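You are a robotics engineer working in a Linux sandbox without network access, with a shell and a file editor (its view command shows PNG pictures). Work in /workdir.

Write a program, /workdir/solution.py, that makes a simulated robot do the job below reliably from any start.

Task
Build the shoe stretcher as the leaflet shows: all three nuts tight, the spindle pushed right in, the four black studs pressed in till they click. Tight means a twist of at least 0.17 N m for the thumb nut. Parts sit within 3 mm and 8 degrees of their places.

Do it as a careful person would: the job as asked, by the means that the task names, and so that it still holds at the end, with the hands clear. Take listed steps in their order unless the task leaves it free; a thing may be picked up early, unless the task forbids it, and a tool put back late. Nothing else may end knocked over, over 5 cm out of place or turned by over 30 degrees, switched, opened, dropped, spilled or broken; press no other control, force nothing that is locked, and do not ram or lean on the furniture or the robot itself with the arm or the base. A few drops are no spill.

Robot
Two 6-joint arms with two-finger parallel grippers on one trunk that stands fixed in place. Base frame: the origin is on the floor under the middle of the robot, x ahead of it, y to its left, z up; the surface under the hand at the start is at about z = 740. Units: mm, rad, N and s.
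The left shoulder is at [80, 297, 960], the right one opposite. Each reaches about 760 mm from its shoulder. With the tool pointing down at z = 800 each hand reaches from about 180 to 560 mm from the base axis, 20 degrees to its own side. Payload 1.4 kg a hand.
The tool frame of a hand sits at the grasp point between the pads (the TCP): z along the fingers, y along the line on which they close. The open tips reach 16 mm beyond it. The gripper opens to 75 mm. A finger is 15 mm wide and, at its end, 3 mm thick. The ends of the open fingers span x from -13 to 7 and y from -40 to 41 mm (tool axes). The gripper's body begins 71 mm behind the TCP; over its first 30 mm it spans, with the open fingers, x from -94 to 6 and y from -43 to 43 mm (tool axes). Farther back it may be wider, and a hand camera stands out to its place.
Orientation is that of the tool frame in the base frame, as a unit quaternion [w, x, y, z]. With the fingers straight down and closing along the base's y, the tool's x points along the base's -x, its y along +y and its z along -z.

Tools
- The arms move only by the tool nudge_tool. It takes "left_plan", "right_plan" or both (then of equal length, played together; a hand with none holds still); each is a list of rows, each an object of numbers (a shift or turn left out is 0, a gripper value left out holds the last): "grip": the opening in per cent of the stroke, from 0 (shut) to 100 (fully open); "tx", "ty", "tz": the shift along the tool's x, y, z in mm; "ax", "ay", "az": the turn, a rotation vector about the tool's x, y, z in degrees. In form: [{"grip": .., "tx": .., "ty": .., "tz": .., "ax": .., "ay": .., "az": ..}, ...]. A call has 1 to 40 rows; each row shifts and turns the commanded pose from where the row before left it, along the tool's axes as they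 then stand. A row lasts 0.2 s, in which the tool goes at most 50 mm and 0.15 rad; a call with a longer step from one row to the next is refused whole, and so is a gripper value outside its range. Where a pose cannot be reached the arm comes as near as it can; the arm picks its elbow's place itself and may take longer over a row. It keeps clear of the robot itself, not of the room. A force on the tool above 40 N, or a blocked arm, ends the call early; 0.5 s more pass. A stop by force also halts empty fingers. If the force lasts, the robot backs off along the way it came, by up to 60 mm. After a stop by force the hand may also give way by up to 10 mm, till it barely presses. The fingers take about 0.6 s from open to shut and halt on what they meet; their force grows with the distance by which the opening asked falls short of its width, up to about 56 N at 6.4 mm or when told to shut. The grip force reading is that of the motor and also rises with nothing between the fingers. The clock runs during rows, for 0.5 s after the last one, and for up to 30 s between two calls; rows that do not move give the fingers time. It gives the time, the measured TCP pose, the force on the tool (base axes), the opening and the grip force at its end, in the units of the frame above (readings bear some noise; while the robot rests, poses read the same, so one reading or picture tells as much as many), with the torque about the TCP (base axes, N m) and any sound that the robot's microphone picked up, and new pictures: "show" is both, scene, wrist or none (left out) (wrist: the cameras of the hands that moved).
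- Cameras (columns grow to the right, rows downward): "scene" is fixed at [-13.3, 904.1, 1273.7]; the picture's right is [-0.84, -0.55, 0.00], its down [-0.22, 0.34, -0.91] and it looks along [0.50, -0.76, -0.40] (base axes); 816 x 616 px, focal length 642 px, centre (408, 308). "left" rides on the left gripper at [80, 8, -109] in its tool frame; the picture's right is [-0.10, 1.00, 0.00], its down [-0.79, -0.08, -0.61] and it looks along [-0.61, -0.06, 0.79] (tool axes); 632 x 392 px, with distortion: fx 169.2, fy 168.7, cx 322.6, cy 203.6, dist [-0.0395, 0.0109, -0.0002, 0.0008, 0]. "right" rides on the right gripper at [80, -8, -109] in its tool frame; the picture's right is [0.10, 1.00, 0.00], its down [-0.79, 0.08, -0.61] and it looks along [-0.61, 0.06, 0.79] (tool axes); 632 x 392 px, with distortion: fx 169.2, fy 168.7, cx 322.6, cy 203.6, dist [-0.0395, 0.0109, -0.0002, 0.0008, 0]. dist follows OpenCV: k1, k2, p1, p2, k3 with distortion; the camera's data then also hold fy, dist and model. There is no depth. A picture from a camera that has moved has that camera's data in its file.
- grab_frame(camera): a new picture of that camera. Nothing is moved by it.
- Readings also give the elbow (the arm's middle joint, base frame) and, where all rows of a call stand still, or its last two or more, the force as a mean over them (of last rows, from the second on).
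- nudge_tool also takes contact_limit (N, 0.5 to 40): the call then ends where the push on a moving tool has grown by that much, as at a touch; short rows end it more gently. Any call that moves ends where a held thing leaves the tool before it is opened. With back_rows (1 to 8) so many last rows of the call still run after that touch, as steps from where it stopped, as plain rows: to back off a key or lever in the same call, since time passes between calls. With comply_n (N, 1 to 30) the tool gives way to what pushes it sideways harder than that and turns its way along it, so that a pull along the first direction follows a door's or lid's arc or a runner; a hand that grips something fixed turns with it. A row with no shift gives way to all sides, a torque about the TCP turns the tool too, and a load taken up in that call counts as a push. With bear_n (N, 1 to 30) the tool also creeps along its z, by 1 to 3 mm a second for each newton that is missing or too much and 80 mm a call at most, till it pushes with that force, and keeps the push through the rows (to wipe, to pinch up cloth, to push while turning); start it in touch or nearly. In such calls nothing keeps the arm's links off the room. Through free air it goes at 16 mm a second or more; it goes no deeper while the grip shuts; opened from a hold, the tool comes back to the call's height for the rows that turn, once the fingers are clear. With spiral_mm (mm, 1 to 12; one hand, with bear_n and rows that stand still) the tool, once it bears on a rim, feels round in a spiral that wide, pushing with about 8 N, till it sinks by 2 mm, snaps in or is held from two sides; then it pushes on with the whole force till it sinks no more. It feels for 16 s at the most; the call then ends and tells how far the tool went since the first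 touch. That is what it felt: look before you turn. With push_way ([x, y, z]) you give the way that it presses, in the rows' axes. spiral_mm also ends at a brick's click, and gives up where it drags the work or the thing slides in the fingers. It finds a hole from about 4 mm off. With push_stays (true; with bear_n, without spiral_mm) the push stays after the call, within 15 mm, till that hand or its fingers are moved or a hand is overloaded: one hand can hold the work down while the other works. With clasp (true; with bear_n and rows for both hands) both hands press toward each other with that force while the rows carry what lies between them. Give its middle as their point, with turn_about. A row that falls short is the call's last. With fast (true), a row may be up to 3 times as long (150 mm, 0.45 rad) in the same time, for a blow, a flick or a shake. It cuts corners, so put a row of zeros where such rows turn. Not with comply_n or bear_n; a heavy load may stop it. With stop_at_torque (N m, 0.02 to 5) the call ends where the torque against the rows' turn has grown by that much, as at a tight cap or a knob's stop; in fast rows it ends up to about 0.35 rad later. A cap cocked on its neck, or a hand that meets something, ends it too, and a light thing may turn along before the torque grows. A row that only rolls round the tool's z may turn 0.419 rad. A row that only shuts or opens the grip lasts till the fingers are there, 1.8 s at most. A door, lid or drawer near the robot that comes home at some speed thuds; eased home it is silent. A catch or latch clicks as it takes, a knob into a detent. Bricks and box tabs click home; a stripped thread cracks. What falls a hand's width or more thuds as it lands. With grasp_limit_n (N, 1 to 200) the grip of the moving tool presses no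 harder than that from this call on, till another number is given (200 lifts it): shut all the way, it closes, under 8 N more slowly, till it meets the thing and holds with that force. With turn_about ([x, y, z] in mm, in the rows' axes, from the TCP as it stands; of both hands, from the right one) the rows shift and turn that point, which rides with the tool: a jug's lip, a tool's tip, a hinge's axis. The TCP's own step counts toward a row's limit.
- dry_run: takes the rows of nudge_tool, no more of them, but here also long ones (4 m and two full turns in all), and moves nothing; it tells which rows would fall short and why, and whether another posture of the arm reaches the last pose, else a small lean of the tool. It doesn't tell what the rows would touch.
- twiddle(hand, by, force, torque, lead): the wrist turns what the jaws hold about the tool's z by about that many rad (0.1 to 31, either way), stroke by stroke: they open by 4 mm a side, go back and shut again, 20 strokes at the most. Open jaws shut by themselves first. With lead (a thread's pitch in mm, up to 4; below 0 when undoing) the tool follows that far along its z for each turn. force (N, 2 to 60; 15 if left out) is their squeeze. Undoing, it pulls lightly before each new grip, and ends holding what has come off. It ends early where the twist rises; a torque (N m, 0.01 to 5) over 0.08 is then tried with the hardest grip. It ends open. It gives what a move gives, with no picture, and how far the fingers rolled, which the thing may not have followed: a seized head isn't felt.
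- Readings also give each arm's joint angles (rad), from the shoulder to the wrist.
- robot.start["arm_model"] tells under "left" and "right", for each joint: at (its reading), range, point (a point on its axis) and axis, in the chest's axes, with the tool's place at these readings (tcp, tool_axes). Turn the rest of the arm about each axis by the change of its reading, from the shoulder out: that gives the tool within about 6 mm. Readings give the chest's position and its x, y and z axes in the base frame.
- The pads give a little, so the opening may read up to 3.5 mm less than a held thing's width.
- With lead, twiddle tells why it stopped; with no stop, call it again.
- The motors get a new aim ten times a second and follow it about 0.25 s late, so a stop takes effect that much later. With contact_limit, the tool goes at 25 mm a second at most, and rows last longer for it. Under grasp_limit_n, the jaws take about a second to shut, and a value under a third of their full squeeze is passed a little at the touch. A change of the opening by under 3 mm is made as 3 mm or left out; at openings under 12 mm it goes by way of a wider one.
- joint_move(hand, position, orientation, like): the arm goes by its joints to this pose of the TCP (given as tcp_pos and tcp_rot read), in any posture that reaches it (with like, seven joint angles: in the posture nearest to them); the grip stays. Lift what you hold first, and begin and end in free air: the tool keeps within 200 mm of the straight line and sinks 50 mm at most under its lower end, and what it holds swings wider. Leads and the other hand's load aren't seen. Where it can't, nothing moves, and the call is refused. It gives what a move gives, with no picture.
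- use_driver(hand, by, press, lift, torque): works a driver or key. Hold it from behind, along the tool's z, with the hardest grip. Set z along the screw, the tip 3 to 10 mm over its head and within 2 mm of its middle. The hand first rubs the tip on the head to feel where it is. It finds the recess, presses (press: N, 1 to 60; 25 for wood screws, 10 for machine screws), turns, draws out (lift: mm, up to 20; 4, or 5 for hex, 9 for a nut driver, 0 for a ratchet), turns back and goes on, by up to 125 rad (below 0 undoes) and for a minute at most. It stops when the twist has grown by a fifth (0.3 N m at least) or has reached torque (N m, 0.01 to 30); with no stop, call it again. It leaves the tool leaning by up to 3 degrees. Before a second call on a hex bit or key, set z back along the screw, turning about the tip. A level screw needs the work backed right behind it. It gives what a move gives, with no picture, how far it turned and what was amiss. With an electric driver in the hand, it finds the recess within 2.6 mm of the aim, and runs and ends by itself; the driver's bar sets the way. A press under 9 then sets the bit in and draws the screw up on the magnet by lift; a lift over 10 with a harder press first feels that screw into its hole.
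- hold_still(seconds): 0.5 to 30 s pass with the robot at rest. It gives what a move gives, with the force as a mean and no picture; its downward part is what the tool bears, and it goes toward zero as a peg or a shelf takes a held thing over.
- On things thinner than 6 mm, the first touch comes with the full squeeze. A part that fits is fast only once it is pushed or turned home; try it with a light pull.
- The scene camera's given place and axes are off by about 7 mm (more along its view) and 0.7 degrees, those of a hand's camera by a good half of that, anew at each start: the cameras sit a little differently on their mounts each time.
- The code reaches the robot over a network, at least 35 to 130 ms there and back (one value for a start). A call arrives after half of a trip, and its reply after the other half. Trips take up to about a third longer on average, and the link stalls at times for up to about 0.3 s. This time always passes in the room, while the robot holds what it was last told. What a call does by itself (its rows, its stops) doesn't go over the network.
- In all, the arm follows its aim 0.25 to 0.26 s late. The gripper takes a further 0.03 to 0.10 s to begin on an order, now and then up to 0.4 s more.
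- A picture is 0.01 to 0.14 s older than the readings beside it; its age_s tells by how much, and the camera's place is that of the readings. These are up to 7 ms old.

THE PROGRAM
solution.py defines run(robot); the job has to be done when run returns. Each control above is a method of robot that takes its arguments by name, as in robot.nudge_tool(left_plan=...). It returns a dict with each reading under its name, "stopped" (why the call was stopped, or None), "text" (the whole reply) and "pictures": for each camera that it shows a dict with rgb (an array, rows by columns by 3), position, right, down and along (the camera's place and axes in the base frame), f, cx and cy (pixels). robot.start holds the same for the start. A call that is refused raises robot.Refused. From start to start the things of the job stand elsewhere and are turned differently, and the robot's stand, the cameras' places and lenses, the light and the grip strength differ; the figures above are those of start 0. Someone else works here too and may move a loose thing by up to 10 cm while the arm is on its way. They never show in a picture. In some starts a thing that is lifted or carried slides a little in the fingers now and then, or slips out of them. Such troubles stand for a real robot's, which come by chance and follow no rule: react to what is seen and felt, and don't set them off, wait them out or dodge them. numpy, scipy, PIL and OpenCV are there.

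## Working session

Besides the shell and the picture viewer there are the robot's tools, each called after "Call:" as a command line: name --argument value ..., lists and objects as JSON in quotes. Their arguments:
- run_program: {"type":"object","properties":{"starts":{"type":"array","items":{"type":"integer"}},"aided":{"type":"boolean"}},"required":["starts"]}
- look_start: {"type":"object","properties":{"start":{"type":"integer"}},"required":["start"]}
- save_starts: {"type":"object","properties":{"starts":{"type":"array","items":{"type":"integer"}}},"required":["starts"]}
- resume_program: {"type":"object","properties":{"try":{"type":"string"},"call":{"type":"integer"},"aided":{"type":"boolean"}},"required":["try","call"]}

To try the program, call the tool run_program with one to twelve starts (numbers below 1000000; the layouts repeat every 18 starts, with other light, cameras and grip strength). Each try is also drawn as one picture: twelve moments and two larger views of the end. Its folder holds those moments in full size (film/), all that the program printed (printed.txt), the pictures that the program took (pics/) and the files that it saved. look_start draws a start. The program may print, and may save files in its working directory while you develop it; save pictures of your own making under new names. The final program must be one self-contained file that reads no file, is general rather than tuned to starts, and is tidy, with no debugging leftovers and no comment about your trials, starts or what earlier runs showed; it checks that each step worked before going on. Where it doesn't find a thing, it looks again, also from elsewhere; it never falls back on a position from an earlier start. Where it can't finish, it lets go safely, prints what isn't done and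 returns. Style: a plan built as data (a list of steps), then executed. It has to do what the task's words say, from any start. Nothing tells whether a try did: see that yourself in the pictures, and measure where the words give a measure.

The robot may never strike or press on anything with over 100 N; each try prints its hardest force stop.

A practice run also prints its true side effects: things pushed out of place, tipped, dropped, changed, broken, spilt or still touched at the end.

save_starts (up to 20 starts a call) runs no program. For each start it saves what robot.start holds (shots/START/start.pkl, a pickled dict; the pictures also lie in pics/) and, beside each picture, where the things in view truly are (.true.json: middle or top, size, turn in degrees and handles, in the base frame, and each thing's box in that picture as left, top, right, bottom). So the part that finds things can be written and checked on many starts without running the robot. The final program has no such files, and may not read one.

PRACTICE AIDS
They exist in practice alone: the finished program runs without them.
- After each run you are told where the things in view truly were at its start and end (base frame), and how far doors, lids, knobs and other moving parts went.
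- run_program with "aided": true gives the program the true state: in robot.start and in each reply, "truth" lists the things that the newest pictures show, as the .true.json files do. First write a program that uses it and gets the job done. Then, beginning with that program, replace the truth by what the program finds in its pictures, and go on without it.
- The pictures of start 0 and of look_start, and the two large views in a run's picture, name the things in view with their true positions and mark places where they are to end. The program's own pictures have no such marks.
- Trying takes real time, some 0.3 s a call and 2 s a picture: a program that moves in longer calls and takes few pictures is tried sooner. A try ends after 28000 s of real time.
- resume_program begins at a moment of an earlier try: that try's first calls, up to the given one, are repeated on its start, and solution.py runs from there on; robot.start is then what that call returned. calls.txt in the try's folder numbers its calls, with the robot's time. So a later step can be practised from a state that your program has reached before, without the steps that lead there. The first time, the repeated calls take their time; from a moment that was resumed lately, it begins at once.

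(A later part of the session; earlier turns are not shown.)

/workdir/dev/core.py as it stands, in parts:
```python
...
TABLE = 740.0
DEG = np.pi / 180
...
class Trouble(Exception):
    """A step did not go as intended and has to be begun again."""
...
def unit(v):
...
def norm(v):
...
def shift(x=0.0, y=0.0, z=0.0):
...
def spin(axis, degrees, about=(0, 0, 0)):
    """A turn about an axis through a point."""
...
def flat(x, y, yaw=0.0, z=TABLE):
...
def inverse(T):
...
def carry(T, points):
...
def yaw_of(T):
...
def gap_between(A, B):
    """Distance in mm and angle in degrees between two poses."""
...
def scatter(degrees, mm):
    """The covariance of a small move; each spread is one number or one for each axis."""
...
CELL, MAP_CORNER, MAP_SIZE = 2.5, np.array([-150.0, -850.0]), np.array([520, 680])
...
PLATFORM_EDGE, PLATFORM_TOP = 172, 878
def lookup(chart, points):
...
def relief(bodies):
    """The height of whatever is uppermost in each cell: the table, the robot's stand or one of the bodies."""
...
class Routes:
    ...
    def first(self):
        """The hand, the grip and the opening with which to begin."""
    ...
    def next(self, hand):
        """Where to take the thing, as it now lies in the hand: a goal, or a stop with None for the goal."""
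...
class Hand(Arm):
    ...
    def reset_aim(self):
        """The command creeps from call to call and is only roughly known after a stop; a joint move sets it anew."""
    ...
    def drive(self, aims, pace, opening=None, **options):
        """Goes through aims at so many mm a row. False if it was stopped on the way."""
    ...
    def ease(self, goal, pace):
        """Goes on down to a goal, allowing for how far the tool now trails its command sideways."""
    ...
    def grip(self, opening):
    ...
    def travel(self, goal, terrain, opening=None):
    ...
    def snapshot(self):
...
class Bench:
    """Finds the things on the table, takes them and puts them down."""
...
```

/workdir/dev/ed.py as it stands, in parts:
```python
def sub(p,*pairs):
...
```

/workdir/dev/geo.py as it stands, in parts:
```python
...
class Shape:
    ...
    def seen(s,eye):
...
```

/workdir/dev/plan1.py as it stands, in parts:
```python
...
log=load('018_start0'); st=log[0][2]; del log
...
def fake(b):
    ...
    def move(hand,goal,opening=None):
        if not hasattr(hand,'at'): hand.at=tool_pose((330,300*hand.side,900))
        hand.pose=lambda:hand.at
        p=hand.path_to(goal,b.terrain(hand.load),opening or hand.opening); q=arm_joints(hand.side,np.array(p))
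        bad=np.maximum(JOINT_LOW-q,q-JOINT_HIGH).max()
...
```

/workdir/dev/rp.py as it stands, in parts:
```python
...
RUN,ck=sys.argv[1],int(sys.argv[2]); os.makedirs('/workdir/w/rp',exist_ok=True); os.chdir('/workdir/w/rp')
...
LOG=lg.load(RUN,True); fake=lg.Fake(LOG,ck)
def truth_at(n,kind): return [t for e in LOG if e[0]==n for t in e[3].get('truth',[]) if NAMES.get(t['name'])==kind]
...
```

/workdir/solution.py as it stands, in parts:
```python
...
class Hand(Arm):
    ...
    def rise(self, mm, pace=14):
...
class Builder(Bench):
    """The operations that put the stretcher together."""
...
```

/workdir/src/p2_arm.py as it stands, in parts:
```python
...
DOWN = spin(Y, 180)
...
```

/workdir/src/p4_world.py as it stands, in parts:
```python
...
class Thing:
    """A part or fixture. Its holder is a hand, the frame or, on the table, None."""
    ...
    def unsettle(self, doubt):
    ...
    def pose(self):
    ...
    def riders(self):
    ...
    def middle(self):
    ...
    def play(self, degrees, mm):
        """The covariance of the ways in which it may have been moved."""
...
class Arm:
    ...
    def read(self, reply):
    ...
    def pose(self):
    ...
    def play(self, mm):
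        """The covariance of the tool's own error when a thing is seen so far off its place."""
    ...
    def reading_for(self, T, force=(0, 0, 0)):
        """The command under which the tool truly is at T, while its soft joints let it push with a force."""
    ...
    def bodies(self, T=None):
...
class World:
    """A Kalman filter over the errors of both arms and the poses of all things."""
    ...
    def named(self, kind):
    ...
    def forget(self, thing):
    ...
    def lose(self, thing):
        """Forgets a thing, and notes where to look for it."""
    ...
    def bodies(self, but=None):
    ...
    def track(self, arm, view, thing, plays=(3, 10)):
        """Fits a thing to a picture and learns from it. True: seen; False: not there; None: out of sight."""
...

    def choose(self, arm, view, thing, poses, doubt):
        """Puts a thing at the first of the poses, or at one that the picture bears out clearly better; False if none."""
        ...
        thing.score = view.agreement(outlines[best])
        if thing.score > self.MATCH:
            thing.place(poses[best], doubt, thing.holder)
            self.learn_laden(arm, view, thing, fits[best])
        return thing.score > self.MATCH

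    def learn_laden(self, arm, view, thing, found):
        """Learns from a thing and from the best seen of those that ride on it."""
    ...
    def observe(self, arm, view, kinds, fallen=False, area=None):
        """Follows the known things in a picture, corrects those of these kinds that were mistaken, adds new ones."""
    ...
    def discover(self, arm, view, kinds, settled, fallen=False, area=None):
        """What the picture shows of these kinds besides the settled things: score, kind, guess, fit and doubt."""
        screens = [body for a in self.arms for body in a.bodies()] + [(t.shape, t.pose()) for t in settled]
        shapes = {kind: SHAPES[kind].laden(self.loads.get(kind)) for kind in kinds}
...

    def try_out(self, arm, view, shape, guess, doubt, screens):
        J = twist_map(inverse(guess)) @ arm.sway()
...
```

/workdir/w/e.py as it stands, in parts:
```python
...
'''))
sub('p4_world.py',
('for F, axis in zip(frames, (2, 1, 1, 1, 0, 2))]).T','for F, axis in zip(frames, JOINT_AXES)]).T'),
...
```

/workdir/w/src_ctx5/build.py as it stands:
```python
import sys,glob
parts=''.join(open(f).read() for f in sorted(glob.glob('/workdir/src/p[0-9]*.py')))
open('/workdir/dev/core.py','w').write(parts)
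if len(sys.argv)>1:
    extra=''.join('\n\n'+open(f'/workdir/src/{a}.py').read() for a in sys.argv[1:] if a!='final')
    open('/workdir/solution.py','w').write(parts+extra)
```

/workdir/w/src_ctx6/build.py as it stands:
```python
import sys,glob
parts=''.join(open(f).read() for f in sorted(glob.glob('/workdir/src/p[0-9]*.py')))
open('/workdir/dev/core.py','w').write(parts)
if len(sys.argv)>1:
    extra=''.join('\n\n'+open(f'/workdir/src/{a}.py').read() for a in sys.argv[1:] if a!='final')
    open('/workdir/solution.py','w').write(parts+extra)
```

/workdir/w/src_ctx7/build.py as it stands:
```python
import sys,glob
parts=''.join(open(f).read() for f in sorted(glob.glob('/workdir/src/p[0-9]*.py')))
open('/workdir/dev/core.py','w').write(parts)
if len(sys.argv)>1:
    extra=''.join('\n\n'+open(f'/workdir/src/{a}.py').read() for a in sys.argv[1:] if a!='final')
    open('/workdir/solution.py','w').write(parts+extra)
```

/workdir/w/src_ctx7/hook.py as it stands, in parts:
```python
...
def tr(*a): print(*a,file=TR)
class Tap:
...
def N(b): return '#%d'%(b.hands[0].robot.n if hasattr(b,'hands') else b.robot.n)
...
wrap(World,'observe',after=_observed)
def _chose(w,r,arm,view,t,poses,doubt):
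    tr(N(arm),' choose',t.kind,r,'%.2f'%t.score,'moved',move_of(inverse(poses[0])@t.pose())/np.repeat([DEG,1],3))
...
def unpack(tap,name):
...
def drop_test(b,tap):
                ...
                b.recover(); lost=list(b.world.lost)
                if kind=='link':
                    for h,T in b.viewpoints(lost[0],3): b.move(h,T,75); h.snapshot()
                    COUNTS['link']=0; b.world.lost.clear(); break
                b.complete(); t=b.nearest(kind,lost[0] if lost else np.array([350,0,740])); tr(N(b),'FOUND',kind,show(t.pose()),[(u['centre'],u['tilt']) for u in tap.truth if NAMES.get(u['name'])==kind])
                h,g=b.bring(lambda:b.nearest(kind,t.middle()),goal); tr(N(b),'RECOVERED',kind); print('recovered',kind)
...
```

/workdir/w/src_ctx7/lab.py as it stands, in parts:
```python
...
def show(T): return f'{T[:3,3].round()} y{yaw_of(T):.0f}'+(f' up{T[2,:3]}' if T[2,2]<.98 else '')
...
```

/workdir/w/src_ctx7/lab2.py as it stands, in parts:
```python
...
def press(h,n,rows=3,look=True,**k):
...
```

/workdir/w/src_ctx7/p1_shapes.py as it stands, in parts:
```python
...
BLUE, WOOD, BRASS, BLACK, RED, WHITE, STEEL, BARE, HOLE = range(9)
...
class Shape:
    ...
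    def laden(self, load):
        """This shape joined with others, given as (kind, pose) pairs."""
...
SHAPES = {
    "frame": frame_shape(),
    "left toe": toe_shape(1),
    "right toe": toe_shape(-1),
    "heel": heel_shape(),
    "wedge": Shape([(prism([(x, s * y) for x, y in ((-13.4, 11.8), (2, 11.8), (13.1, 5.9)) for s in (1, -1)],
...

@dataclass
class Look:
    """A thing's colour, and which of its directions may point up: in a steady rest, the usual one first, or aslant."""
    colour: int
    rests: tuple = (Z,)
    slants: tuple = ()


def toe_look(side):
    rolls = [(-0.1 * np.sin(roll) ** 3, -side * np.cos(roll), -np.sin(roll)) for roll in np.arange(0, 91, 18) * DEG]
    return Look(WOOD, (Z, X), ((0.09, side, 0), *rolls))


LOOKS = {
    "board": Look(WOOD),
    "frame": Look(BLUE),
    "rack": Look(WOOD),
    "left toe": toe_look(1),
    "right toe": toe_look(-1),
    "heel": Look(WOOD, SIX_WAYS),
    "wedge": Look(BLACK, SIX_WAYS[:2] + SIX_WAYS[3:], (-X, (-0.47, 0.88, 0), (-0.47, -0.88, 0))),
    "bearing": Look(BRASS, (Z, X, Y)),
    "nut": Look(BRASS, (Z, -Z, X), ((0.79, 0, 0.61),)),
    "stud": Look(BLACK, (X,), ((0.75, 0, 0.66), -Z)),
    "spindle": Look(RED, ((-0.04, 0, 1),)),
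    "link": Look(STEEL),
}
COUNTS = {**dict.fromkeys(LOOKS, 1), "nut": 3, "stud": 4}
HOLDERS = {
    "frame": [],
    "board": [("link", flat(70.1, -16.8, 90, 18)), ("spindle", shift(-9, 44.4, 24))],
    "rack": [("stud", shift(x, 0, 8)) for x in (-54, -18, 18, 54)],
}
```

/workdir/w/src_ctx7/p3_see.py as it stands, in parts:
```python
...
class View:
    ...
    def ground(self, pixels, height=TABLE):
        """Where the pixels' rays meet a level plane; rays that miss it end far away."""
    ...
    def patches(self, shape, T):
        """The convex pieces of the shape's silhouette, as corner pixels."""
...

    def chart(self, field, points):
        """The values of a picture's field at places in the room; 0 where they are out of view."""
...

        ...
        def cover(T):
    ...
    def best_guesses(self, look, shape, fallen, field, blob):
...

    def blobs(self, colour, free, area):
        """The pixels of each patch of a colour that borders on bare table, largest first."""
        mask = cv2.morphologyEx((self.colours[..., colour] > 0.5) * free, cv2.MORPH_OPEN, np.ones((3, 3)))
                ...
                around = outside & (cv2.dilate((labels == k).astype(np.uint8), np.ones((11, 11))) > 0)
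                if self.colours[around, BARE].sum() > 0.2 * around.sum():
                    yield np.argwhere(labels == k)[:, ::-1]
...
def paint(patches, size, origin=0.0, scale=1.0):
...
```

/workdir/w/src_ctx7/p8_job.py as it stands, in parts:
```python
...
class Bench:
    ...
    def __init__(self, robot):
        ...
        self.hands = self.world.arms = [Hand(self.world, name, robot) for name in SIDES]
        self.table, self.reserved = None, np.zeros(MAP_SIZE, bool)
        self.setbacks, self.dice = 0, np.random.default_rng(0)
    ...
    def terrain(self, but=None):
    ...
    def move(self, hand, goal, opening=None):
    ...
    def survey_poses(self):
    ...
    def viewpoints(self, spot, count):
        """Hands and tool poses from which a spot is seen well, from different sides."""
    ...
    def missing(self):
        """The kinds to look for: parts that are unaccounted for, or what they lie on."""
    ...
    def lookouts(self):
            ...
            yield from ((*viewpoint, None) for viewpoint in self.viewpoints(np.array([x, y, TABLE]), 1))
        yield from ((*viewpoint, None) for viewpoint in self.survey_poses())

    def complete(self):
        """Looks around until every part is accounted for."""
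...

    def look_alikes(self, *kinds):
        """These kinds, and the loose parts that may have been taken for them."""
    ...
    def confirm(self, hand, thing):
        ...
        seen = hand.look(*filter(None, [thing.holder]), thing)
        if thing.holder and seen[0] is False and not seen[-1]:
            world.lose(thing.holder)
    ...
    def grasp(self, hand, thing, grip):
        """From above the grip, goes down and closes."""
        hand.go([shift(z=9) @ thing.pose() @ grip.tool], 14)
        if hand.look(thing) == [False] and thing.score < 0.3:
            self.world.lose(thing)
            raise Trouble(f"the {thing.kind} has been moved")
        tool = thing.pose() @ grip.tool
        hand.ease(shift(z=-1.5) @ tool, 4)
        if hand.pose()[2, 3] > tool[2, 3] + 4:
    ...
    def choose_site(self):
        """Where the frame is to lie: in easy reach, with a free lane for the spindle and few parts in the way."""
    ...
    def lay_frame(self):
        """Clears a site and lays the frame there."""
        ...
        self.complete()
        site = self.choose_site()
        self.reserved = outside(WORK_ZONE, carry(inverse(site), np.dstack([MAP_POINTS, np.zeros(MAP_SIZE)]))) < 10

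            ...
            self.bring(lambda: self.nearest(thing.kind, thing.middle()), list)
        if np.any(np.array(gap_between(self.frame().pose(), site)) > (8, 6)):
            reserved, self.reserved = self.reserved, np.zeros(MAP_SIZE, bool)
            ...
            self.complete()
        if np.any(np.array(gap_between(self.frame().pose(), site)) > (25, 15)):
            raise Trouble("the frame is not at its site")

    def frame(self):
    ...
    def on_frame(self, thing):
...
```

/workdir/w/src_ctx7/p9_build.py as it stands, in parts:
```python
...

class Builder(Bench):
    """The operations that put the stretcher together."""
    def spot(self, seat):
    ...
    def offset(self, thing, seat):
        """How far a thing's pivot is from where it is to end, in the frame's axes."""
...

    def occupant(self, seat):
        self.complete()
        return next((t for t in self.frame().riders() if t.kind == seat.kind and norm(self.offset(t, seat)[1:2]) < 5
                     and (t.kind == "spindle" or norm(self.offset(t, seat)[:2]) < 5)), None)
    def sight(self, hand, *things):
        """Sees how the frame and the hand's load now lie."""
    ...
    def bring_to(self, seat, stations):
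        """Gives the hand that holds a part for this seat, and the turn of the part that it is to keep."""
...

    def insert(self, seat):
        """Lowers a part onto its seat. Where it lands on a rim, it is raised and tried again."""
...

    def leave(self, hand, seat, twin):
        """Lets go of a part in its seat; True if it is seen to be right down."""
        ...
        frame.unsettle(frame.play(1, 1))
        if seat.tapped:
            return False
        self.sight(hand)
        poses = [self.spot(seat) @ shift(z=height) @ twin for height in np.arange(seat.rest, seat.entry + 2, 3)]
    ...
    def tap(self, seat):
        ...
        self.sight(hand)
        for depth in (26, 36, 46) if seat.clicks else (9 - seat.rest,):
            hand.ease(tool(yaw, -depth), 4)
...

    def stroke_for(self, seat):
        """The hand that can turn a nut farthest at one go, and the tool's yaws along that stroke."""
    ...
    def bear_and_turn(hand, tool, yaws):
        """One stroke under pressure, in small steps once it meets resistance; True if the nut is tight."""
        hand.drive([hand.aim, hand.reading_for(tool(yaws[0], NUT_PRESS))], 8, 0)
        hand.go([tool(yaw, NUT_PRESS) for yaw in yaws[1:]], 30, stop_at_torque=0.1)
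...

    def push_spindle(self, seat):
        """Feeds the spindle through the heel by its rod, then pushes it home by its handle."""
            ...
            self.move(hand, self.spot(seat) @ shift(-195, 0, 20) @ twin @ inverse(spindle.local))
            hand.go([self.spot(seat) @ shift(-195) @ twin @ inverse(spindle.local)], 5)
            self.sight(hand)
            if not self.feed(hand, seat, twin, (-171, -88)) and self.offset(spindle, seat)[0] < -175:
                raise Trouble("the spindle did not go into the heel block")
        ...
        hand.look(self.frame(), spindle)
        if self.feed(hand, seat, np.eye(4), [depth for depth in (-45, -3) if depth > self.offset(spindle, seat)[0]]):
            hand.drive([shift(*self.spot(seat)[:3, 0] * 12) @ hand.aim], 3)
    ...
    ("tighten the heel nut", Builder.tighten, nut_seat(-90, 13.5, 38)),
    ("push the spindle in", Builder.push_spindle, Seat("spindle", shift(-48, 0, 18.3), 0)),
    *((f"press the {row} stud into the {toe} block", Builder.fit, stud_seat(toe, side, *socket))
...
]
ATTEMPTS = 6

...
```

```bash
cd /workdir/dev; cp -r ../src ../w/src_ctx8; cat > ../w/e1.py <<'E'
from ed import sub
sub('p9_build.py',
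(('@dataclass\nclass Seat:','class Builder'),'''@dataclass
class Seat:
    """A part's place in the frame's axes, and heights above it: where the part first meets the work, where the
    fingers let go, and where it then rests. The seat moves with the toe blocks named as its guides. A pocket has
    a corner, given as a direction, into which the part is slid. A part that is hidden in its seat is tapped down;
    one that clicks is pressed until it does."""
    kind: str
    place: np.ndarray
    entry: float
    release: float = 0.0
    rest: float = 0.0
    pivot: tuple = (0, 0, 0)
    guides: tuple = ()
    corner: tuple = None
    tapped: bool = False
    clicks: bool = False
    way_out: tuple = (0, 0, 1)


TOE_PLACES = {"left toe": shift(80, 22, 4), "right toe": shift(80, -22, 4)}
PECKS = [(r * np.cos(2.4 * k), r * np.sin(2.4 * k), 0.8 * r * np.sin(1.7 * k)) for k in range(25) for r in [0.35 * k ** 0.5]]
BORE_PECKS = (0, 0, 2.5, -2.5, 5, -5, 1.2, -1.2)
PRESSES = [(0, 0, -newtons) for newtons in (15, 21, 27)]
RUBS = [(x, y, -4) for x, y in ((2.5, 0), (-2.5, 0), (0, 2.5), (0, -2.5), (0, 0))]
FINGERTIP, NUT_GRIP, NUT_OPENING, NUT_PRESS = 16, 20.5, 32, -16 * Z
TIGHT, SLIPPING = 0.31, 0.23


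'''),
('''    def occupant(self, seat):
        self.complete()
''','''    def homes(self):
        yield from super().homes()
        if self.seat and self.world.named("frame"):
            seat = self.seat
            heights = np.arange(seat.rest, seat.entry + 2, max(3, seat.entry / 18))
            yield seat.kind, self.frame(), [self.spot(seat) @ shift(*np.multiply(seat.way_out, h)) for h in heights]

    def occupant(self, seat):
        self.seat = seat
        self.complete()
'''),
(('    def insert(self, seat):','    def leave('),'''    def press(self, hand, seat, tool, forces):
        """Pushes at a tool pose with these forces, given in the frame's axes, or until a click; then eases off."""
        for force in forces:
            hand.go([tool], 5, force=self.spot(seat)[:3, :3] @ force)
            if seat.clicks and self.world.clicked:
                break
        height = hand.pose()[2, 3]
        hand.go([tool], 10)
        return height - tool[2, 3]

    def insert(self, seat):
        """Lowers a part onto its seat. Where it lands on a rim, it is raised and tried again."""
        hand, twin = self.bring_to(seat, [shift(z=seat.release), shift(z=seat.entry)])
        thing, drift, height = hand.load, np.zeros(3), seat.entry
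        lowest = seat.release - (1 if seat.release > seat.rest else 5)

        def tool(height, aside=shift()):
            return self.spot(seat) @ shift(*height * Z - drift) @ aside @ twin @ inverse(thing.local)

        def go(pace, *tools, force=(0, 0, 0)):
            if not hand.go(tools, pace, force=self.spot(seat)[:3, :3] @ force):
                raise Trouble(f"the hand cannot follow with the {seat.kind}")
            return self.offset(thing, seat)

        def look():
            self.frame().unsettle(self.frame().play(1, 1.5))
            self.sight(hand)
            return self.offset(thing, seat)[2]

        self.move(hand, tool(height + 16))
        self.sight(hand)
        go(4, tool(height + 6))
        self.sight(hand)
        drift += 0.75 * (self.offset(thing, seat) - (height + 6) * Z)
        for attempt, (x, y, yaw) in enumerate(PECKS):
            aim, aside = height - 7, shift(x, y) @ spin(Z, yaw, seat.pivot)
            if attempt % 6 == 5:
                go(5, tool(height + 8))
                hand.reset_aim()
                self.sight(hand)
            if seat.corner and height > seat.entry - 3:
                way = unit(seat.corner) * (1, (-1) ** attempt, 1)
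                lean, square = spin(np.cross(Z, way), 7), spin(Z, yaw)
                back = shift(*-4.5 * way) @ lean @ square
                go(4, tool(height + 8), tool(height + 6, back), tool(height - 3, back))
                go(3, tool(height - 2, lean @ square), tool(height - 4, square), force=2.2 * way - Z)
                go(4, tool(aim))
                height = look()
            else:
                *landed, height = go(5, *[tool(height + 8), tool(height + 5, aside)][:2 * attempt], tool(aim, aside))
                drift[:2] += 0.3 * (np.array(landed) - (x, y)) * (height > aim + 4.5)
            if seat.clicks and height < seat.entry - 1 + attempt / 2:
                self.press(hand, seat, tool(1, aside), PRESSES)
                if self.world.clicked or look() < 2.5:
                    return hand, twin
                height = seat.entry
                continue
            while height < max(aim + 4.5, seat.release + 2.5) and aim > lowest:
                aim = max(min(height - 16, aim - 4), lowest)
                height = go(5, tool(aim))[2]
            if height < seat.release + 2.5:
                return hand, twin
        raise Trouble(f"the {seat.kind} did not go in")

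'''),
('''        if seat.tapped:
            return False
''','''        if seat.tapped:
            return seat.clicks and self.world.clicked
'''),
(('''        for depth in (26, 36, 46)''','''    def stroke_for'''),'''        hand.ease(tool(yaw, seat.rest - 9), 4)
        height = carry(inverse(self.spot(seat)), hand.pose()[:3, 3])[2] - top
        if height > -5.5:
            height += self.press(hand, seat, tool(yaw, height), PRESSES if seat.clicks else RUBS)
        hand.go([tool(yaw, height + 3), tool(yaw, height + 30)], 10)
        self.frame().unsettle(self.frame().play(1, 2))
        if height < -5.5:
            self.world.lose(thing)
            raise Trouble(f"the {seat.kind} is not on its seat")
        down = height < seat.rest + 2.3
        thing.local = shift(z=(not down) * (height - self.offset(thing, seat)[2])) @ thing.local
        return self.world.clicked if seat.clicks else down

    def fit(self, seat):
        """Puts a part on its seat. One that is there but cannot be pressed down is taken off and put on anew."""
        self.world.clicked &= self.setbacks > 0
        thing = self.occupant(seat)
        if not self.frame().riders() and not self.at_site():
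            self.lay_frame()
        if thing and (seat.clicks and self.world.clicked or self.tap(seat)):
            return
        if thing:
            thing.place(thing.pose(), scatter(1, 1))
        hand, twin = self.insert(seat)
        if not self.leave(hand, seat, twin) and not self.tap(seat):
            raise Trouble(f"the {seat.kind} did not go right down")

'''),
(('''        hand.drive([hand.aim, hand.reading_for(tool(yaws[0], NUT_PRESS))]''','''    def push_spindle'''),'''        hand.drive([hand.aim, hand.reading_for(tool(yaws[0], 1), NUT_PRESS)], 8, 0)
        hand.go([tool(yaw, 1) for yaw in yaws[1:]], 30, force=NUT_PRESS, stop_at_torque=0.1)
        yaw, twists = (yaw_of(hand.pose() @ DOWN) - yaws.mean() + 180) % 360 - 180 + yaws.mean(), [0, 0, hand.torque[2]]
        if yaw > yaws[-1] + 5:
            hand.go([tool(yaw, 1)], 8, force=NUT_PRESS)
        while not (tight := twists[-1] >= TIGHT or min(twists[-3:]) >= SLIPPING) and yaw > yaws[-1] + 5:
            yaw = max(yaw - (16 if twists[-1] < 0.12 else 8), yaws[-1])
            hand.go([tool(yaw, 1)], 20, force=NUT_PRESS)
            twists.append(hand.torque[2])
        hand.drive([hand.reading_for(tool(yaw + 2.5, 1), NUT_PRESS), hand.reading_for(tool(yaw + 2.5))], 8)
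        return tight

    def watcher(self, hand):
        """Takes the free hand to where it sees the frame's toe end, and gives it."""
        for other, T in self.viewpoints(carry(self.frame().pose(), (150, 0, 0)), 1):
            other.travel(T, self.terrain(), 75)
            return other
        return hand

    def watch(self, watcher):
        """Follows the frame, which the work may have pushed about."""
        frame = self.frame()
        frame.unsettle(frame.play(1, 4))
        if watcher.look(frame) == [False]:
            self.world.track(watcher, watcher.view, frame, (20, 40))

    def feed(self, hand, watcher, seat, twin, depths):
        """Pushes the spindle along its bore to these distances from home. Where it catches and pushes the frame
        away, its tip is swept up and down a little aside. True if it got to all of them."""
        spindle, side = hand.load, 0

        def push(*stations):
            hand.go([self.spot(seat) @ shift(depth, side, up) @ twin @ inverse(spindle.local) for depth, up in stations], 8)
            self.watch(watcher)
            return self.offset(spindle, seat)[0]

        for depth in depths:
            for attempt, side in enumerate(np.add(side, BORE_PECKS)):
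                sweep = [(depth - 20, 0), (depth - 5, -2), (depth - 4, 7), (depth - 2, -7), (depth - 1, 4)]
                if push(*sweep * (attempt > 0), (depth, 0)) > depth - 6.5:
                    break
            else:
                push((depth - 25, 0))
                return False
        return True

'''),
('''            hand.go([self.spot(seat) @ shift(-195) @ twin @ inverse(spindle.local)], 5)
            self.sight(hand)
            if not self.feed(hand, seat, twin, (-171, -88)) and''','''            watcher = self.watcher(hand)
            self.watch(watcher)
            hand.go([self.spot(seat) @ shift(-195, 0, up) @ twin @ inverse(spindle.local) for up in (12, 0)], 5)
            self.sight(hand)
            if not self.feed(hand, watcher, seat, twin, (-171, -88)) and'''),
('''        if self.feed(hand, seat, np.eye(4), [depth''','''        watcher = self.watcher(hand)
        self.watch(watcher)
        if self.feed(hand, watcher, seat, np.eye(4), [depth'''),
('Seat("spindle", shift(-48, 0, 18.3), 0)','Seat("spindle", shift(-48, 0, 18.3), 170, way_out=(-1, 0, 0))'),
('ATTEMPTS = 6','ATTEMPTS = 8'),
)
sub('p8_job.py',
('self.table, self.reserved = None, np.zeros(MAP_SIZE, bool)','self.table, self.site, self.seat, self.reserved = None, None, None, np.zeros(MAP_SIZE, bool)'),
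(('    def complete(self):','    def look_alikes'),'''    def homes(self):
        """The places made for parts, each as the kind, the holder and the poses that the part may have there."""
        for holder in self.world.things:
            for kind, place in HOLDERS.get(holder.kind, ()):
                yield kind, holder, [holder.pose() @ place]

    def search_homes(self, hand, view):
        for kind, holder, poses in list(self.homes()):
            taken = any(t.kind == kind and norm(t.pose()[:3, 3] - poses[0][:3, 3]) < 10 for t in holder.riders())
            if kind in self.missing() and not taken and norm(poses[0][:3, 3] - view.pose[:3, 3]) < 330:
                thing = Thing(self.world, kind, poses[0], scatter(1, 1), holder)
                if not self.world.choose(hand, view, thing, poses, scatter(3, 1.5), World.FIND):
                    self.world.forget(thing)

    def search_from(self, hand, T, area):
        """Looks for what is missing: standing on the table, in a place made for it, or fallen."""
        self.move(hand, T, 75)
        world, view = self.world, hand.snapshot()
        world.observe(hand, view, self.look_alikes(*self.missing()), area=area)
        if world.lost:
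            self.search_homes(hand, view)
        if world.lost and self.missing():
            known = list(world.things)
            world.observe(hand, view, self.missing(), True, area)
            for thing in [t for t in world.things if t not in known and not t.holder and t.nearest > 260]:
                for hand, T in self.viewpoints(thing.middle(), 1):
                    self.move(hand, T, 75)
                    world.observe(hand, hand.snapshot(), [thing.kind], True, (thing.middle(), 60))
                if thing in world.things and thing.nearest > 260:
                    world.forget(thing)

    def complete(self):
        """Looks around until every part is accounted for."""
        lookouts = self.lookouts()
        while self.missing():
            hand, T, area = next(lookouts, (None, None, None))
            if not hand:
                raise Trouble(f"not found: {', '.join(self.missing())}")
            with contextlib.suppress(Trouble):
                self.search_from(hand, T, area)
        self.world.lost.clear()

'''),
('yield from ((*viewpoint, None) for viewpoint in self.survey_poses())','yield from ((hand, T, None) for hand, T in self.survey_poses() if not hand.load)'),
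('''        if thing.holder and seen[0] is False''','''        seen[-1] = seen[-1] or (thing.score > 0.35 and self.world.named("frame") and self.on_frame(thing))
        if thing.holder and seen[0] is False'''),
('''        hand.go([shift(z=9) @ thing.pose() @ grip.tool], 14)
        if hand.look(thing) == [False] and thing.score < 0.3:
            self.world.lose(thing)
            raise''','''        hand.go([shift(z=9) @ thing.pose() @ grip.tool], 14)
        before, gone = thing.middle(), hand.look(thing) == [False] and thing.score < 0.3
        if gone:
            self.world.lose(thing)
        if gone or norm(thing.middle() - before) > 6:
            raise'''),
('''        site = self.choose_site()
''','''        site = self.site = self.choose_site()
'''),
('''        if np.any(np.array(gap_between(self.frame().pose(), site)) > (8, 6)):''','''        if not self.at_site((8, 6)):'''),
('''        if np.any(np.array(gap_between(self.frame().pose(), site)) > (25, 15)):
            raise Trouble("the frame is not at its site")
''','''        if not self.at_site():
            raise Trouble("the frame is not at its site")

    def at_site(self, leeway=(25, 15)):
        return np.all(np.array(gap_between(self.frame().pose(), self.site)) <= leeway)
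'''),
)
sub('p4_world.py',
('def choose(self, arm, view, thing, poses, doubt):','def choose(self, arm, view, thing, poses, doubt, least=MATCH):'),
('''        if thing.score > self.MATCH:
            thing.place(poses[best], doubt, thing.holder)
            self.learn_laden(arm, view, thing, fits[best])
        return thing.score > self.MATCH
''','''        if thing.score > least:
            thing.place(poses[best], doubt, thing.holder)
            self.learn_laden(arm, view, thing, fits[best])
        return thing.score > least
'''),
(('''        screens = [body for a in self.arms for body in a.bodies()] + [(t.shape, t.pose()) for t in settled]''','''    def try_out'''),'''        shapes, finds = {kind: SHAPES[kind].laden(self.loads.get(kind)) for kind in kinds}, []
        for colour in sorted({LOOKS[kind].colour for kind in kinds}):
            beneath = [t for t in settled if fallen and t.kind in HOLDERS and LOOKS[t.kind].colour != colour]
            floors = [(t.shape, t.pose()) for t in beneath]
            screens = [body for a in self.arms for body in a.bodies()] + finds
            screens += [(t.shape, t.pose()) for t in settled if t not in beneath]
            floor, heights = view.covered(floors), relief(floors)
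            akin = {WOOD: (BRASS, 0.9), BRASS: (WOOD, 0.75), BLUE: (WOOD, bool(self.loads["frame"]))}.get(colour, (0, 0))
            field = view.colours[..., colour] + akin[1] * view.colours[..., akin[0]] * (1 - floor)
            field = 2 * field - 1 + sum(view.colours[..., c] for c in (BLACK, RED) if c != colour)
            for _ in range(2):
                free, before = 1 - view.covered(screens), len(screens)
                batches = [[("link", T) for T in view.hole_pairs(free, area)]] if colour == STEEL else (
                    [(kind, T) for kind, shape in shapes.items() if LOOKS[kind].colour == colour
                     for T in view.best_guesses(LOOKS[kind], shape, fallen, field * free, blob)]
                    for blob in view.blobs(colour, free, floor, area))
                for guesses in batches:
                    guesses = [(kind, view.raised(shapes[kind], T, heights)) for kind, T in guesses]
                    for doubt in (scatter(0.15, 0.2), scatter(5, 1.5))[:1 + fallen]:
                        fits = [(*self.try_out(arm, view, shapes[kind], T, doubt, screens), kind, T) for kind, T in guesses]
                        score, T, kind, guess = max(fits, key=lambda fit: fit[0], default=(0, 0, 0, 0))
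                        if score > self.FIND and all(norm(S[:3, 3] - T[:3, 3]) > 18 for _, S in screens):
                            screens.append((shapes[kind], T))
                            finds.append(screens[-1])
                            yield score, kind, guess, T, doubt
                            break
                if len(screens) == before:
                    break

'''))
sub('p3_see.py',
('''    def chart(self, field, points):''','''    def covered(self, bodies):
        """The mask of the pixels that bodies cover."""
        return cv2.dilate(paint([patch for body in bodies for patch in self.patches(*body)], self.size), None)

    def chart(self, field, points):'''),
('''    def blobs(self, colour, free, area):
        """The pixels of each patch of a colour that borders on bare table, largest first."""''','''    def raised(self, shape, T, heights):
        """The pose that looks like one on the table but lies on whatever a height map shows there."""
        ray = carry(T, shape.middle) - self.pose[:3, 3]
        return shift(*ray / ray[2] * min(np.median(lookup(heights, carry(T, shape.probes))) - TABLE, 14)) @ T

    def hole_pairs(self, free, area):
        """Poses of the link plate on the table, from pairs of dark spots as far apart as its holes."""
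        centre = area[0] if area else self.ground([self.centre - (0, 80)])[0]
        grid = np.moveaxis(np.mgrid[-220:220:1.25, -220:220:1.25], 0, 2) + centre[:2]
        points, level = np.dstack([grid, np.full(grid.shape[:2], TABLE + 3.6)]), np.log(self.image).mean(2)
        ring = cv2.getStructuringElement(cv2.MORPH_ELLIPSE, (9, 9))
        darkness = cv2.morphologyEx(self.chart(level, points), cv2.MORPH_BLACKHAT, ring)
        darkness = cv2.GaussianBlur(darkness, (0, 0), 1.5) * self.chart(np.float32(free), points)
        peaks = (darkness == cv2.dilate(darkness, ring)) & (darkness > 0.08) & (grid[..., 0] > PLATFORM_EDGE)
        spots = sorted(zip(-darkness[peaks], map(tuple, grid[peaks])))[:40]
        pairs = [(np.array(a), np.array(b)) for (_, b), (_, a) in itertools.combinations(spots, 2)
                 if abs(norm(np.subtract(a, b)) - 49) < 4]
        return [flat(*(a + b) / 2, np.arctan2(*(b - a)[::-1]) / DEG + 90) for a, b in pairs[:12]]

    def blobs(self, colour, free, floor, area):
        """The pixels of each patch of a colour that borders on bare table or on the floor mask, largest first."""'''),
('if self.colours[around, BARE].sum() > 0.2 * around.sum():','if np.maximum(self.colours[around, BARE], floor[around]).sum() > 0.2 * around.sum():'),
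)
sub('p1_shapes.py',('Look(BLACK, (X,), ((0.75, 0, 0.66), -Z))','Look(BLACK, (X,), ((0.75, 0, 0.66), (0.55, 0, -0.84), -Z))'))
sub('hook.py',('def _chose(w,r,arm,view,t,poses,doubt):','def _chose(w,r,arm,view,t,poses,doubt,*a):'),
(("                if kind=='link':","                b.complete(); t="),""))
s=open('plan1.py').read().replace('opening or hand.opening);','opening or hand.opening,False);'); open('plan1.py','w').write(s)
E
PYTHONPATH=. python ../w/e1.py && cd ../src && python build.py lab hook && cd ../dev && export OMP_NUM_THREADS=1 OPENBLAS_NUM_THREADS=1 && (python plan1.py 0 1 2 3 4 5 6 7 8 > ../w/p1.txt 2>&1 & python plan1.py 9 10 11 12 13 14 15 16 17 > ../w/p2.txt 2>&1; wait; cat ../w/p1.txt ../w/p2.txt)
```

```text
0 29s frame:l0 >(380,120,-90) right:r10 >(510,-230,120) right:r10 left :r50 >(440,-230,150) left :r10 !path0.00 wedge:l0 >(490,220,90) wedge:l0 beari:l52~15 >(490,220,0) beari:l0 heel:l0 link:l20o11 !path0.03 nut:r0 s200 nut:r10 s200 nut:r0 >(400,-90,120) nut:l0 s200 spind:l30 stud:l0 stud:r0 stud:r0 stud:r0
1 21s beari:l0 >(410,220,0) frame:r10 >(340,0,-90) right:r0 left :r0 wedge:l0 >(450,50,60) wedge:l0 beari:l0 heel:r0 link:l0 nut:r0 s200 nut:r0 s200 nut:r0 s200 spind:l15 stud:r10 stud:r10 stud:r10 stud:r10
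2 17s beari:l10 >(530,220,90) frame:l0 >(300,0,-90) right:r0 left :r0 wedge:l0 beari:l0 heel:l10 link:l0 nut:r0 s200 nut:r0 s200 nut:r0 s200 spind:l0 stud:r20 stud:r20 stud:r10 stud:r10
3 20s frame:r0 >(330,-40,-82) right:r0 left :r0 wedge:r10 beari:l30 >(440,0,150) beari:r0 heel:r10 link:l0 nut:r0 s200 nut:r0 s200 nut:r0 s200 spind:l0 stud:r10 stud:r10 stud:r0 stud:r0
4 16s frame:l20 >(320,0,-90) right:r0 left :r20 >(480,-170,120) left :r0 wedge:l0 beari:l10 heel:l20 link:l0 nut:r0 s200 nut:r0 s200 nut:r0 s200 spind:l15 stud:r0 stud:r0 stud:r0 stud:r0
5 22s frame:r20 >(420,-20,-82) right:r0 left :r15~15 wedge:l40 >(310,-50,120) wedge:r0 beari:l40 >(310,-50,180) beari:r0 heel:l0 link:l10 nut:l0 s200 nut:r0 s200 nut:r0 s200 spind:l15 stud:r0 stud:r0 stud:r0 stud:r0
6 15s frame:r10 >(410,60,-82) right:r0 left :r10 wedge:l0 >(310,-50,120) wedge:r0 beari:l10 heel:l10 link:l0 nut:l0 s200 nut:r0 s200 nut:r20 s200 spind:l0 stud:r10 stud:r10 stud:r10 stud:r10
7 21s frame:r10 >(360,-10,-90) right:r0 left :r25~25 wedge:l0 >(370,220,60) wedge:l10 beari:l56~20 >(370,220,30) beari:l0 heel:r20 link:l10 nut:r0 s200 nut:r0 s200 nut:r0 s200 spind:l15 stud:r0 stud:r0 stud:r0 stud:r0
8 27s beari:l0 >(420,250,0) heel:l10 >(420,330,0) frame:l0 >(420,70,-90) right:r0 left :r52~43 >(529,-140,90) left :r10 wedge:l0 >(490,250,90) wedge:l0 beari:l0 heel:l0 link:l20o11 nut:r30 s200 nut:r0 s200 nut:r30 s200 spind:l45 stud:r0 stud:r0 stud:r0 stud:r0
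9 22s beari:l0 >(490,60,60) wedge:r0 >(450,-220,0) frame:l40 >(380,40,-90) right:r0 left :r30 >(511,-300,-90) left :r0 wedge:r0 >(450,-220,90) wedge:r0 beari:l0 heel:l0 link:l10 nut:r0 s200 nut:r0 s200 nut:r10 s200 spind:l15 stud:r0 stud:r0 stud:r0 stud:r0
10 23s frame:l0 >(410,60,-90) right:r0 left :r20 wedge:l0 beari:l0 heel:l0 link:l0 nut:r0 s200 nut:r0 s200 nut:r0 >(310,0,0) nut:l0 s200 spind:l0 stud:r0 stud:r0 stud:r0 stud:r0
11 19s frame:r0 >(370,50,-90) right:r0 left :r30 >(489,-290,90) left :r0 wedge:l0 >(420,230,90) wedge:l0 beari:l0 heel:l40 >(420,250,0) heel:l0 link:l20o11 nut:r0 s200 nut:r0 s200 nut:r10 s200 spind:l30 stud:r0 stud:r0 stud:r0 stud:r0
Traceback (most recent call last):
  File "/workdir/dev/plan1.py", line 53, in <module>
    t0=time.time(); b=make(s); out,put=fake(b)
                      ~~~~^^^
  File "/workdir/dev/plan1.py", line 17, in make
    H=w.named(h)[0]
      ~~~~~~~~~~^^^
IndexError: list index out of range
```

```bash
cd /workdir; cat dev/lg.py; ls runs/022_start1014/ck runs/022_start1009/ck | tr '\n' ' '; cat > w/s1.py <<'E'
tap=Tap(fake); _,_,b=unpack(tap,f'/workdir/runs/{RUN}/ck/{ck:04d}.pkl'); b.seat=b.site=None; w=b.world
kind=sys.argv[4]
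for t in w.named(kind): w.forget(t)
for e in LOG:
    if e[0]<=ck or 'refused' in e[3]: continue
    if e[0]>ck+16: break
    if 'left_tcp_pos' in e[3]:
        for a in w.arms: a.read(e[3])
    for c,p in (e[3].get('pictures') or {}).items():
        h=[a for a in w.arms if a.name==c][0]; tap.n=e[0]; t0=time.time()
        v=w.view(h,p); w.observe(h,v,[kind],True,(w.lost[0],220))
        print(e[0],[(show(t.pose()),round(t.score,2)) for t in w.named(kind)],[(u['centre'],u['tilt'],u['yaw']) for u in truth_at(e[0],kind)],'%.1fs'%(time.time()-t0))
        for t in w.named(kind): w.forget(t)
os._exit(0)
E
export OMP_NUM_THREADS=1 OPENBLAS_NUM_THREADS=1; python -u dev/rp.py 022_start1014 144 w/s1.py bearing;  python -u dev/rp.py 022_start1014 26 w/s1.py link;  python -u dev/rp.py 022_start1009 149 w/s1.py link
```

```text
import pickle,cv2,numpy as np
def load(run,pics=False):
    out=[]
    with open(f'/workdir/runs/{run}/log.pk','rb') as f:
        while True:
            try: e=pickle.load(f)
            except EOFError: break
            if pics:
                for p in (e[3].get('pictures') or {}).values(): p['rgb']=cv2.imdecode(p['rgb'],-1)
            out.append(e)
    return out
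class Fake:
    """replays logged replies in order, from after call n"""
    class Refused(Exception): pass
    def __init__(s,log,n=0):
        s.log=[e for e in log if e[0]>n]; s.replay=True; s.start=[e for e in log if e[0]<=n and 't' in e[3]][-1][3]
    def __getattr__(s,name):
        def f(**k):
            if not s.log: raise SystemExit('log ended')
            e=s.log.pop(0)
            if e[1]!=name: raise SystemExit(f'log diverges at {e[0]}: {e[1]} vs {name}')
            if 'refused' in e[3]: raise s.Refused(e[3]['refused'])
            return e[3]
        return f
runs/022_start1009/ck: 0029.pkl 0061.pkl 0095.pkl 0132.pkl 0149.pkl  runs/022_start1014/ck: 0026.pkl 0048.pkl 0096.pkl 0112.pkl 0144.pkl 0246.pkl 148 [('[448.  69. 754.] y121 up[ 1. -0. -0.]', 0.0)] [([419.0, 53.0, 755.0], 90, -41.0)] 1.4s
151 [('[448.  67. 754.] y29 up[ 1. -0.  0.]', 0.0)] [([419.0, 53.0, 755.0], 90, -41.0)] 1.1s
153 [] [([419.0, 53.0, 755.0], 90, -41.0)] 0.4s
155 [('[418.  65. 754.] y125 up[1. 0. 0.]', 0.0)] [([419.0, 53.0, 755.0], 90, -41.0)] 0.6s
159 [] [([419.0, 53.0, 755.0], 90, -41.0)] 0.7s
30 [('[471. 178. 740.] y14', 0.0)] [([460.0, 164.0, 742.0], 0, 12.0)] 1.6s
33 [('[471. 179. 740.] y-166', 0.0)] [([460.0, 164.0, 742.0], 0, 12.0)] 1.4s
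35 [('[471. 178. 740.] y-166', 0.0)] [([460.0, 164.0, 742.0], 0, 12.0)] 1.3s
39 [] [([460.0, 164.0, 742.0], 0, 12.0)] 0.5s
41 [] [([460.0, 164.0, 742.0], 0, 12.0)] 0.5s
153 [('[298. 304. 740.] y-167', 0.0)] [([289.0, 302.0, 742.0], 0, 13.0)] 1.4s
156 [('[299. 304. 740.] y-167', 0.0)] [([289.0, 302.0, 742.0], 0, 13.0)] 1.2s
158 [('[299. 304. 740.] y13', 0.0)] [([289.0, 302.0, 742.0], 0, 13.0)] 1.3s
```

```bash
cd /workdir; export OMP_NUM_THREADS=1 OPENBLAS_NUM_THREADS=1; cat > w/s2.py <<'E'
Bench.site=None; Bench.seat=None
E
python -u dev/rp.py 022_start9 223 w/s2.py; cut -c1-170 w/rp/trace.txt | head -12;  ls runs/022_start17/ck | tr '\n' ' '; python -u dev/rp.py 022_start17 205 w/s2.py; cut -c1-170 w/rp/trace.txt | head -12; python dev/tru.py 022_start9 board 210 240
```

```text
#233 fit the link plate : the fingers did not get down beside the link
log diverges at 234: grab_frame vs nudge_tool
=== #223 t357 cpu3 fit the link plate 1
#227  observe ['link'] False 
#227  choose link True 0.65 moved [ 0.1 -1.2 -0.2 -0.  -0.3  0.1]
#227 plan link [610. 247. 758.] y17 left [606. 246. 770.] z[ 0.3  0.1 -0.9] yaw17 skew0 w64 o75
#230  look l board:T0.68 link:T0.63
#232  look l link:T0.76
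#233 SETBACK the fingers did not get down beside the link
=== #233 t380 cpu5 fit the link plate 2
0000.pkl 0014.pkl 0030.pkl 0053.pkl 0096.pkl 0124.pkl 0130.pkl 0162.pkl 0182.pkl 0205.pkl 0271.pkl 0329.pkl 0388.pkl 0446.pkl log diverges at 215: grab_frame vs nudge_tool
=== #205 t325 cpu3 fit the link plate 1
#210  look l frame:T0.71
#211   tip [1.7 0.7 3.5] F[0. 0. 4.] Mz0.02 w0.0 lag[ -1.3   2.8 -12.7]
```

```bash
cd /workdir/src; cat >> hook.py <<'E'
_insert=Builder.insert
def spiral_insert(b,seat):
    if not seat.corner or START%2 or b.setbacks: return _insert(b,seat)
    hand,twin=b.bring_to(seat,[shift(z=seat.release),shift(z=seat.entry)]); t=hand.load
    tool=lambda h:b.spot(seat)@shift(z=h)@twin@inverse(t.local)
    b.move(hand,tool(seat.entry+16)); b.sight(hand); hand.go([tool(seat.entry+6)],4); b.sight(hand); hand.ease(tool(seat.entry+1),4)
    hand.drive([hand.aim]*3,1,bear_n=8,spiral_mm=4,push_way=(hand.pose()[:3,:3].T@-Z).round(3).tolist())
    hand.aim,hand.creep=hand.reading,np.inf
    b.frame().unsettle(b.frame().play(1,2)); b.sight(hand); h=b.offset(t,seat); tr(N(b),'SPIRAL',h)
    if h[2]<seat.release+2.5: return hand,twin
    hand.rise(25,5); return _insert(b,seat)
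Builder.insert=spiral_insert
E
python build.py lab hook; cd ..; python -m pyflakes solution.py 2>&1 | head; df -h /workdir | tail -1; free -m | head -2
```

```text
python3.13: No module named pyflakes
/dev/vda        252G  4.7G   77G   6% /
               total        used        free      shared  buff/cache   available
Mem:            3984         328        3273          13         616        3656
```

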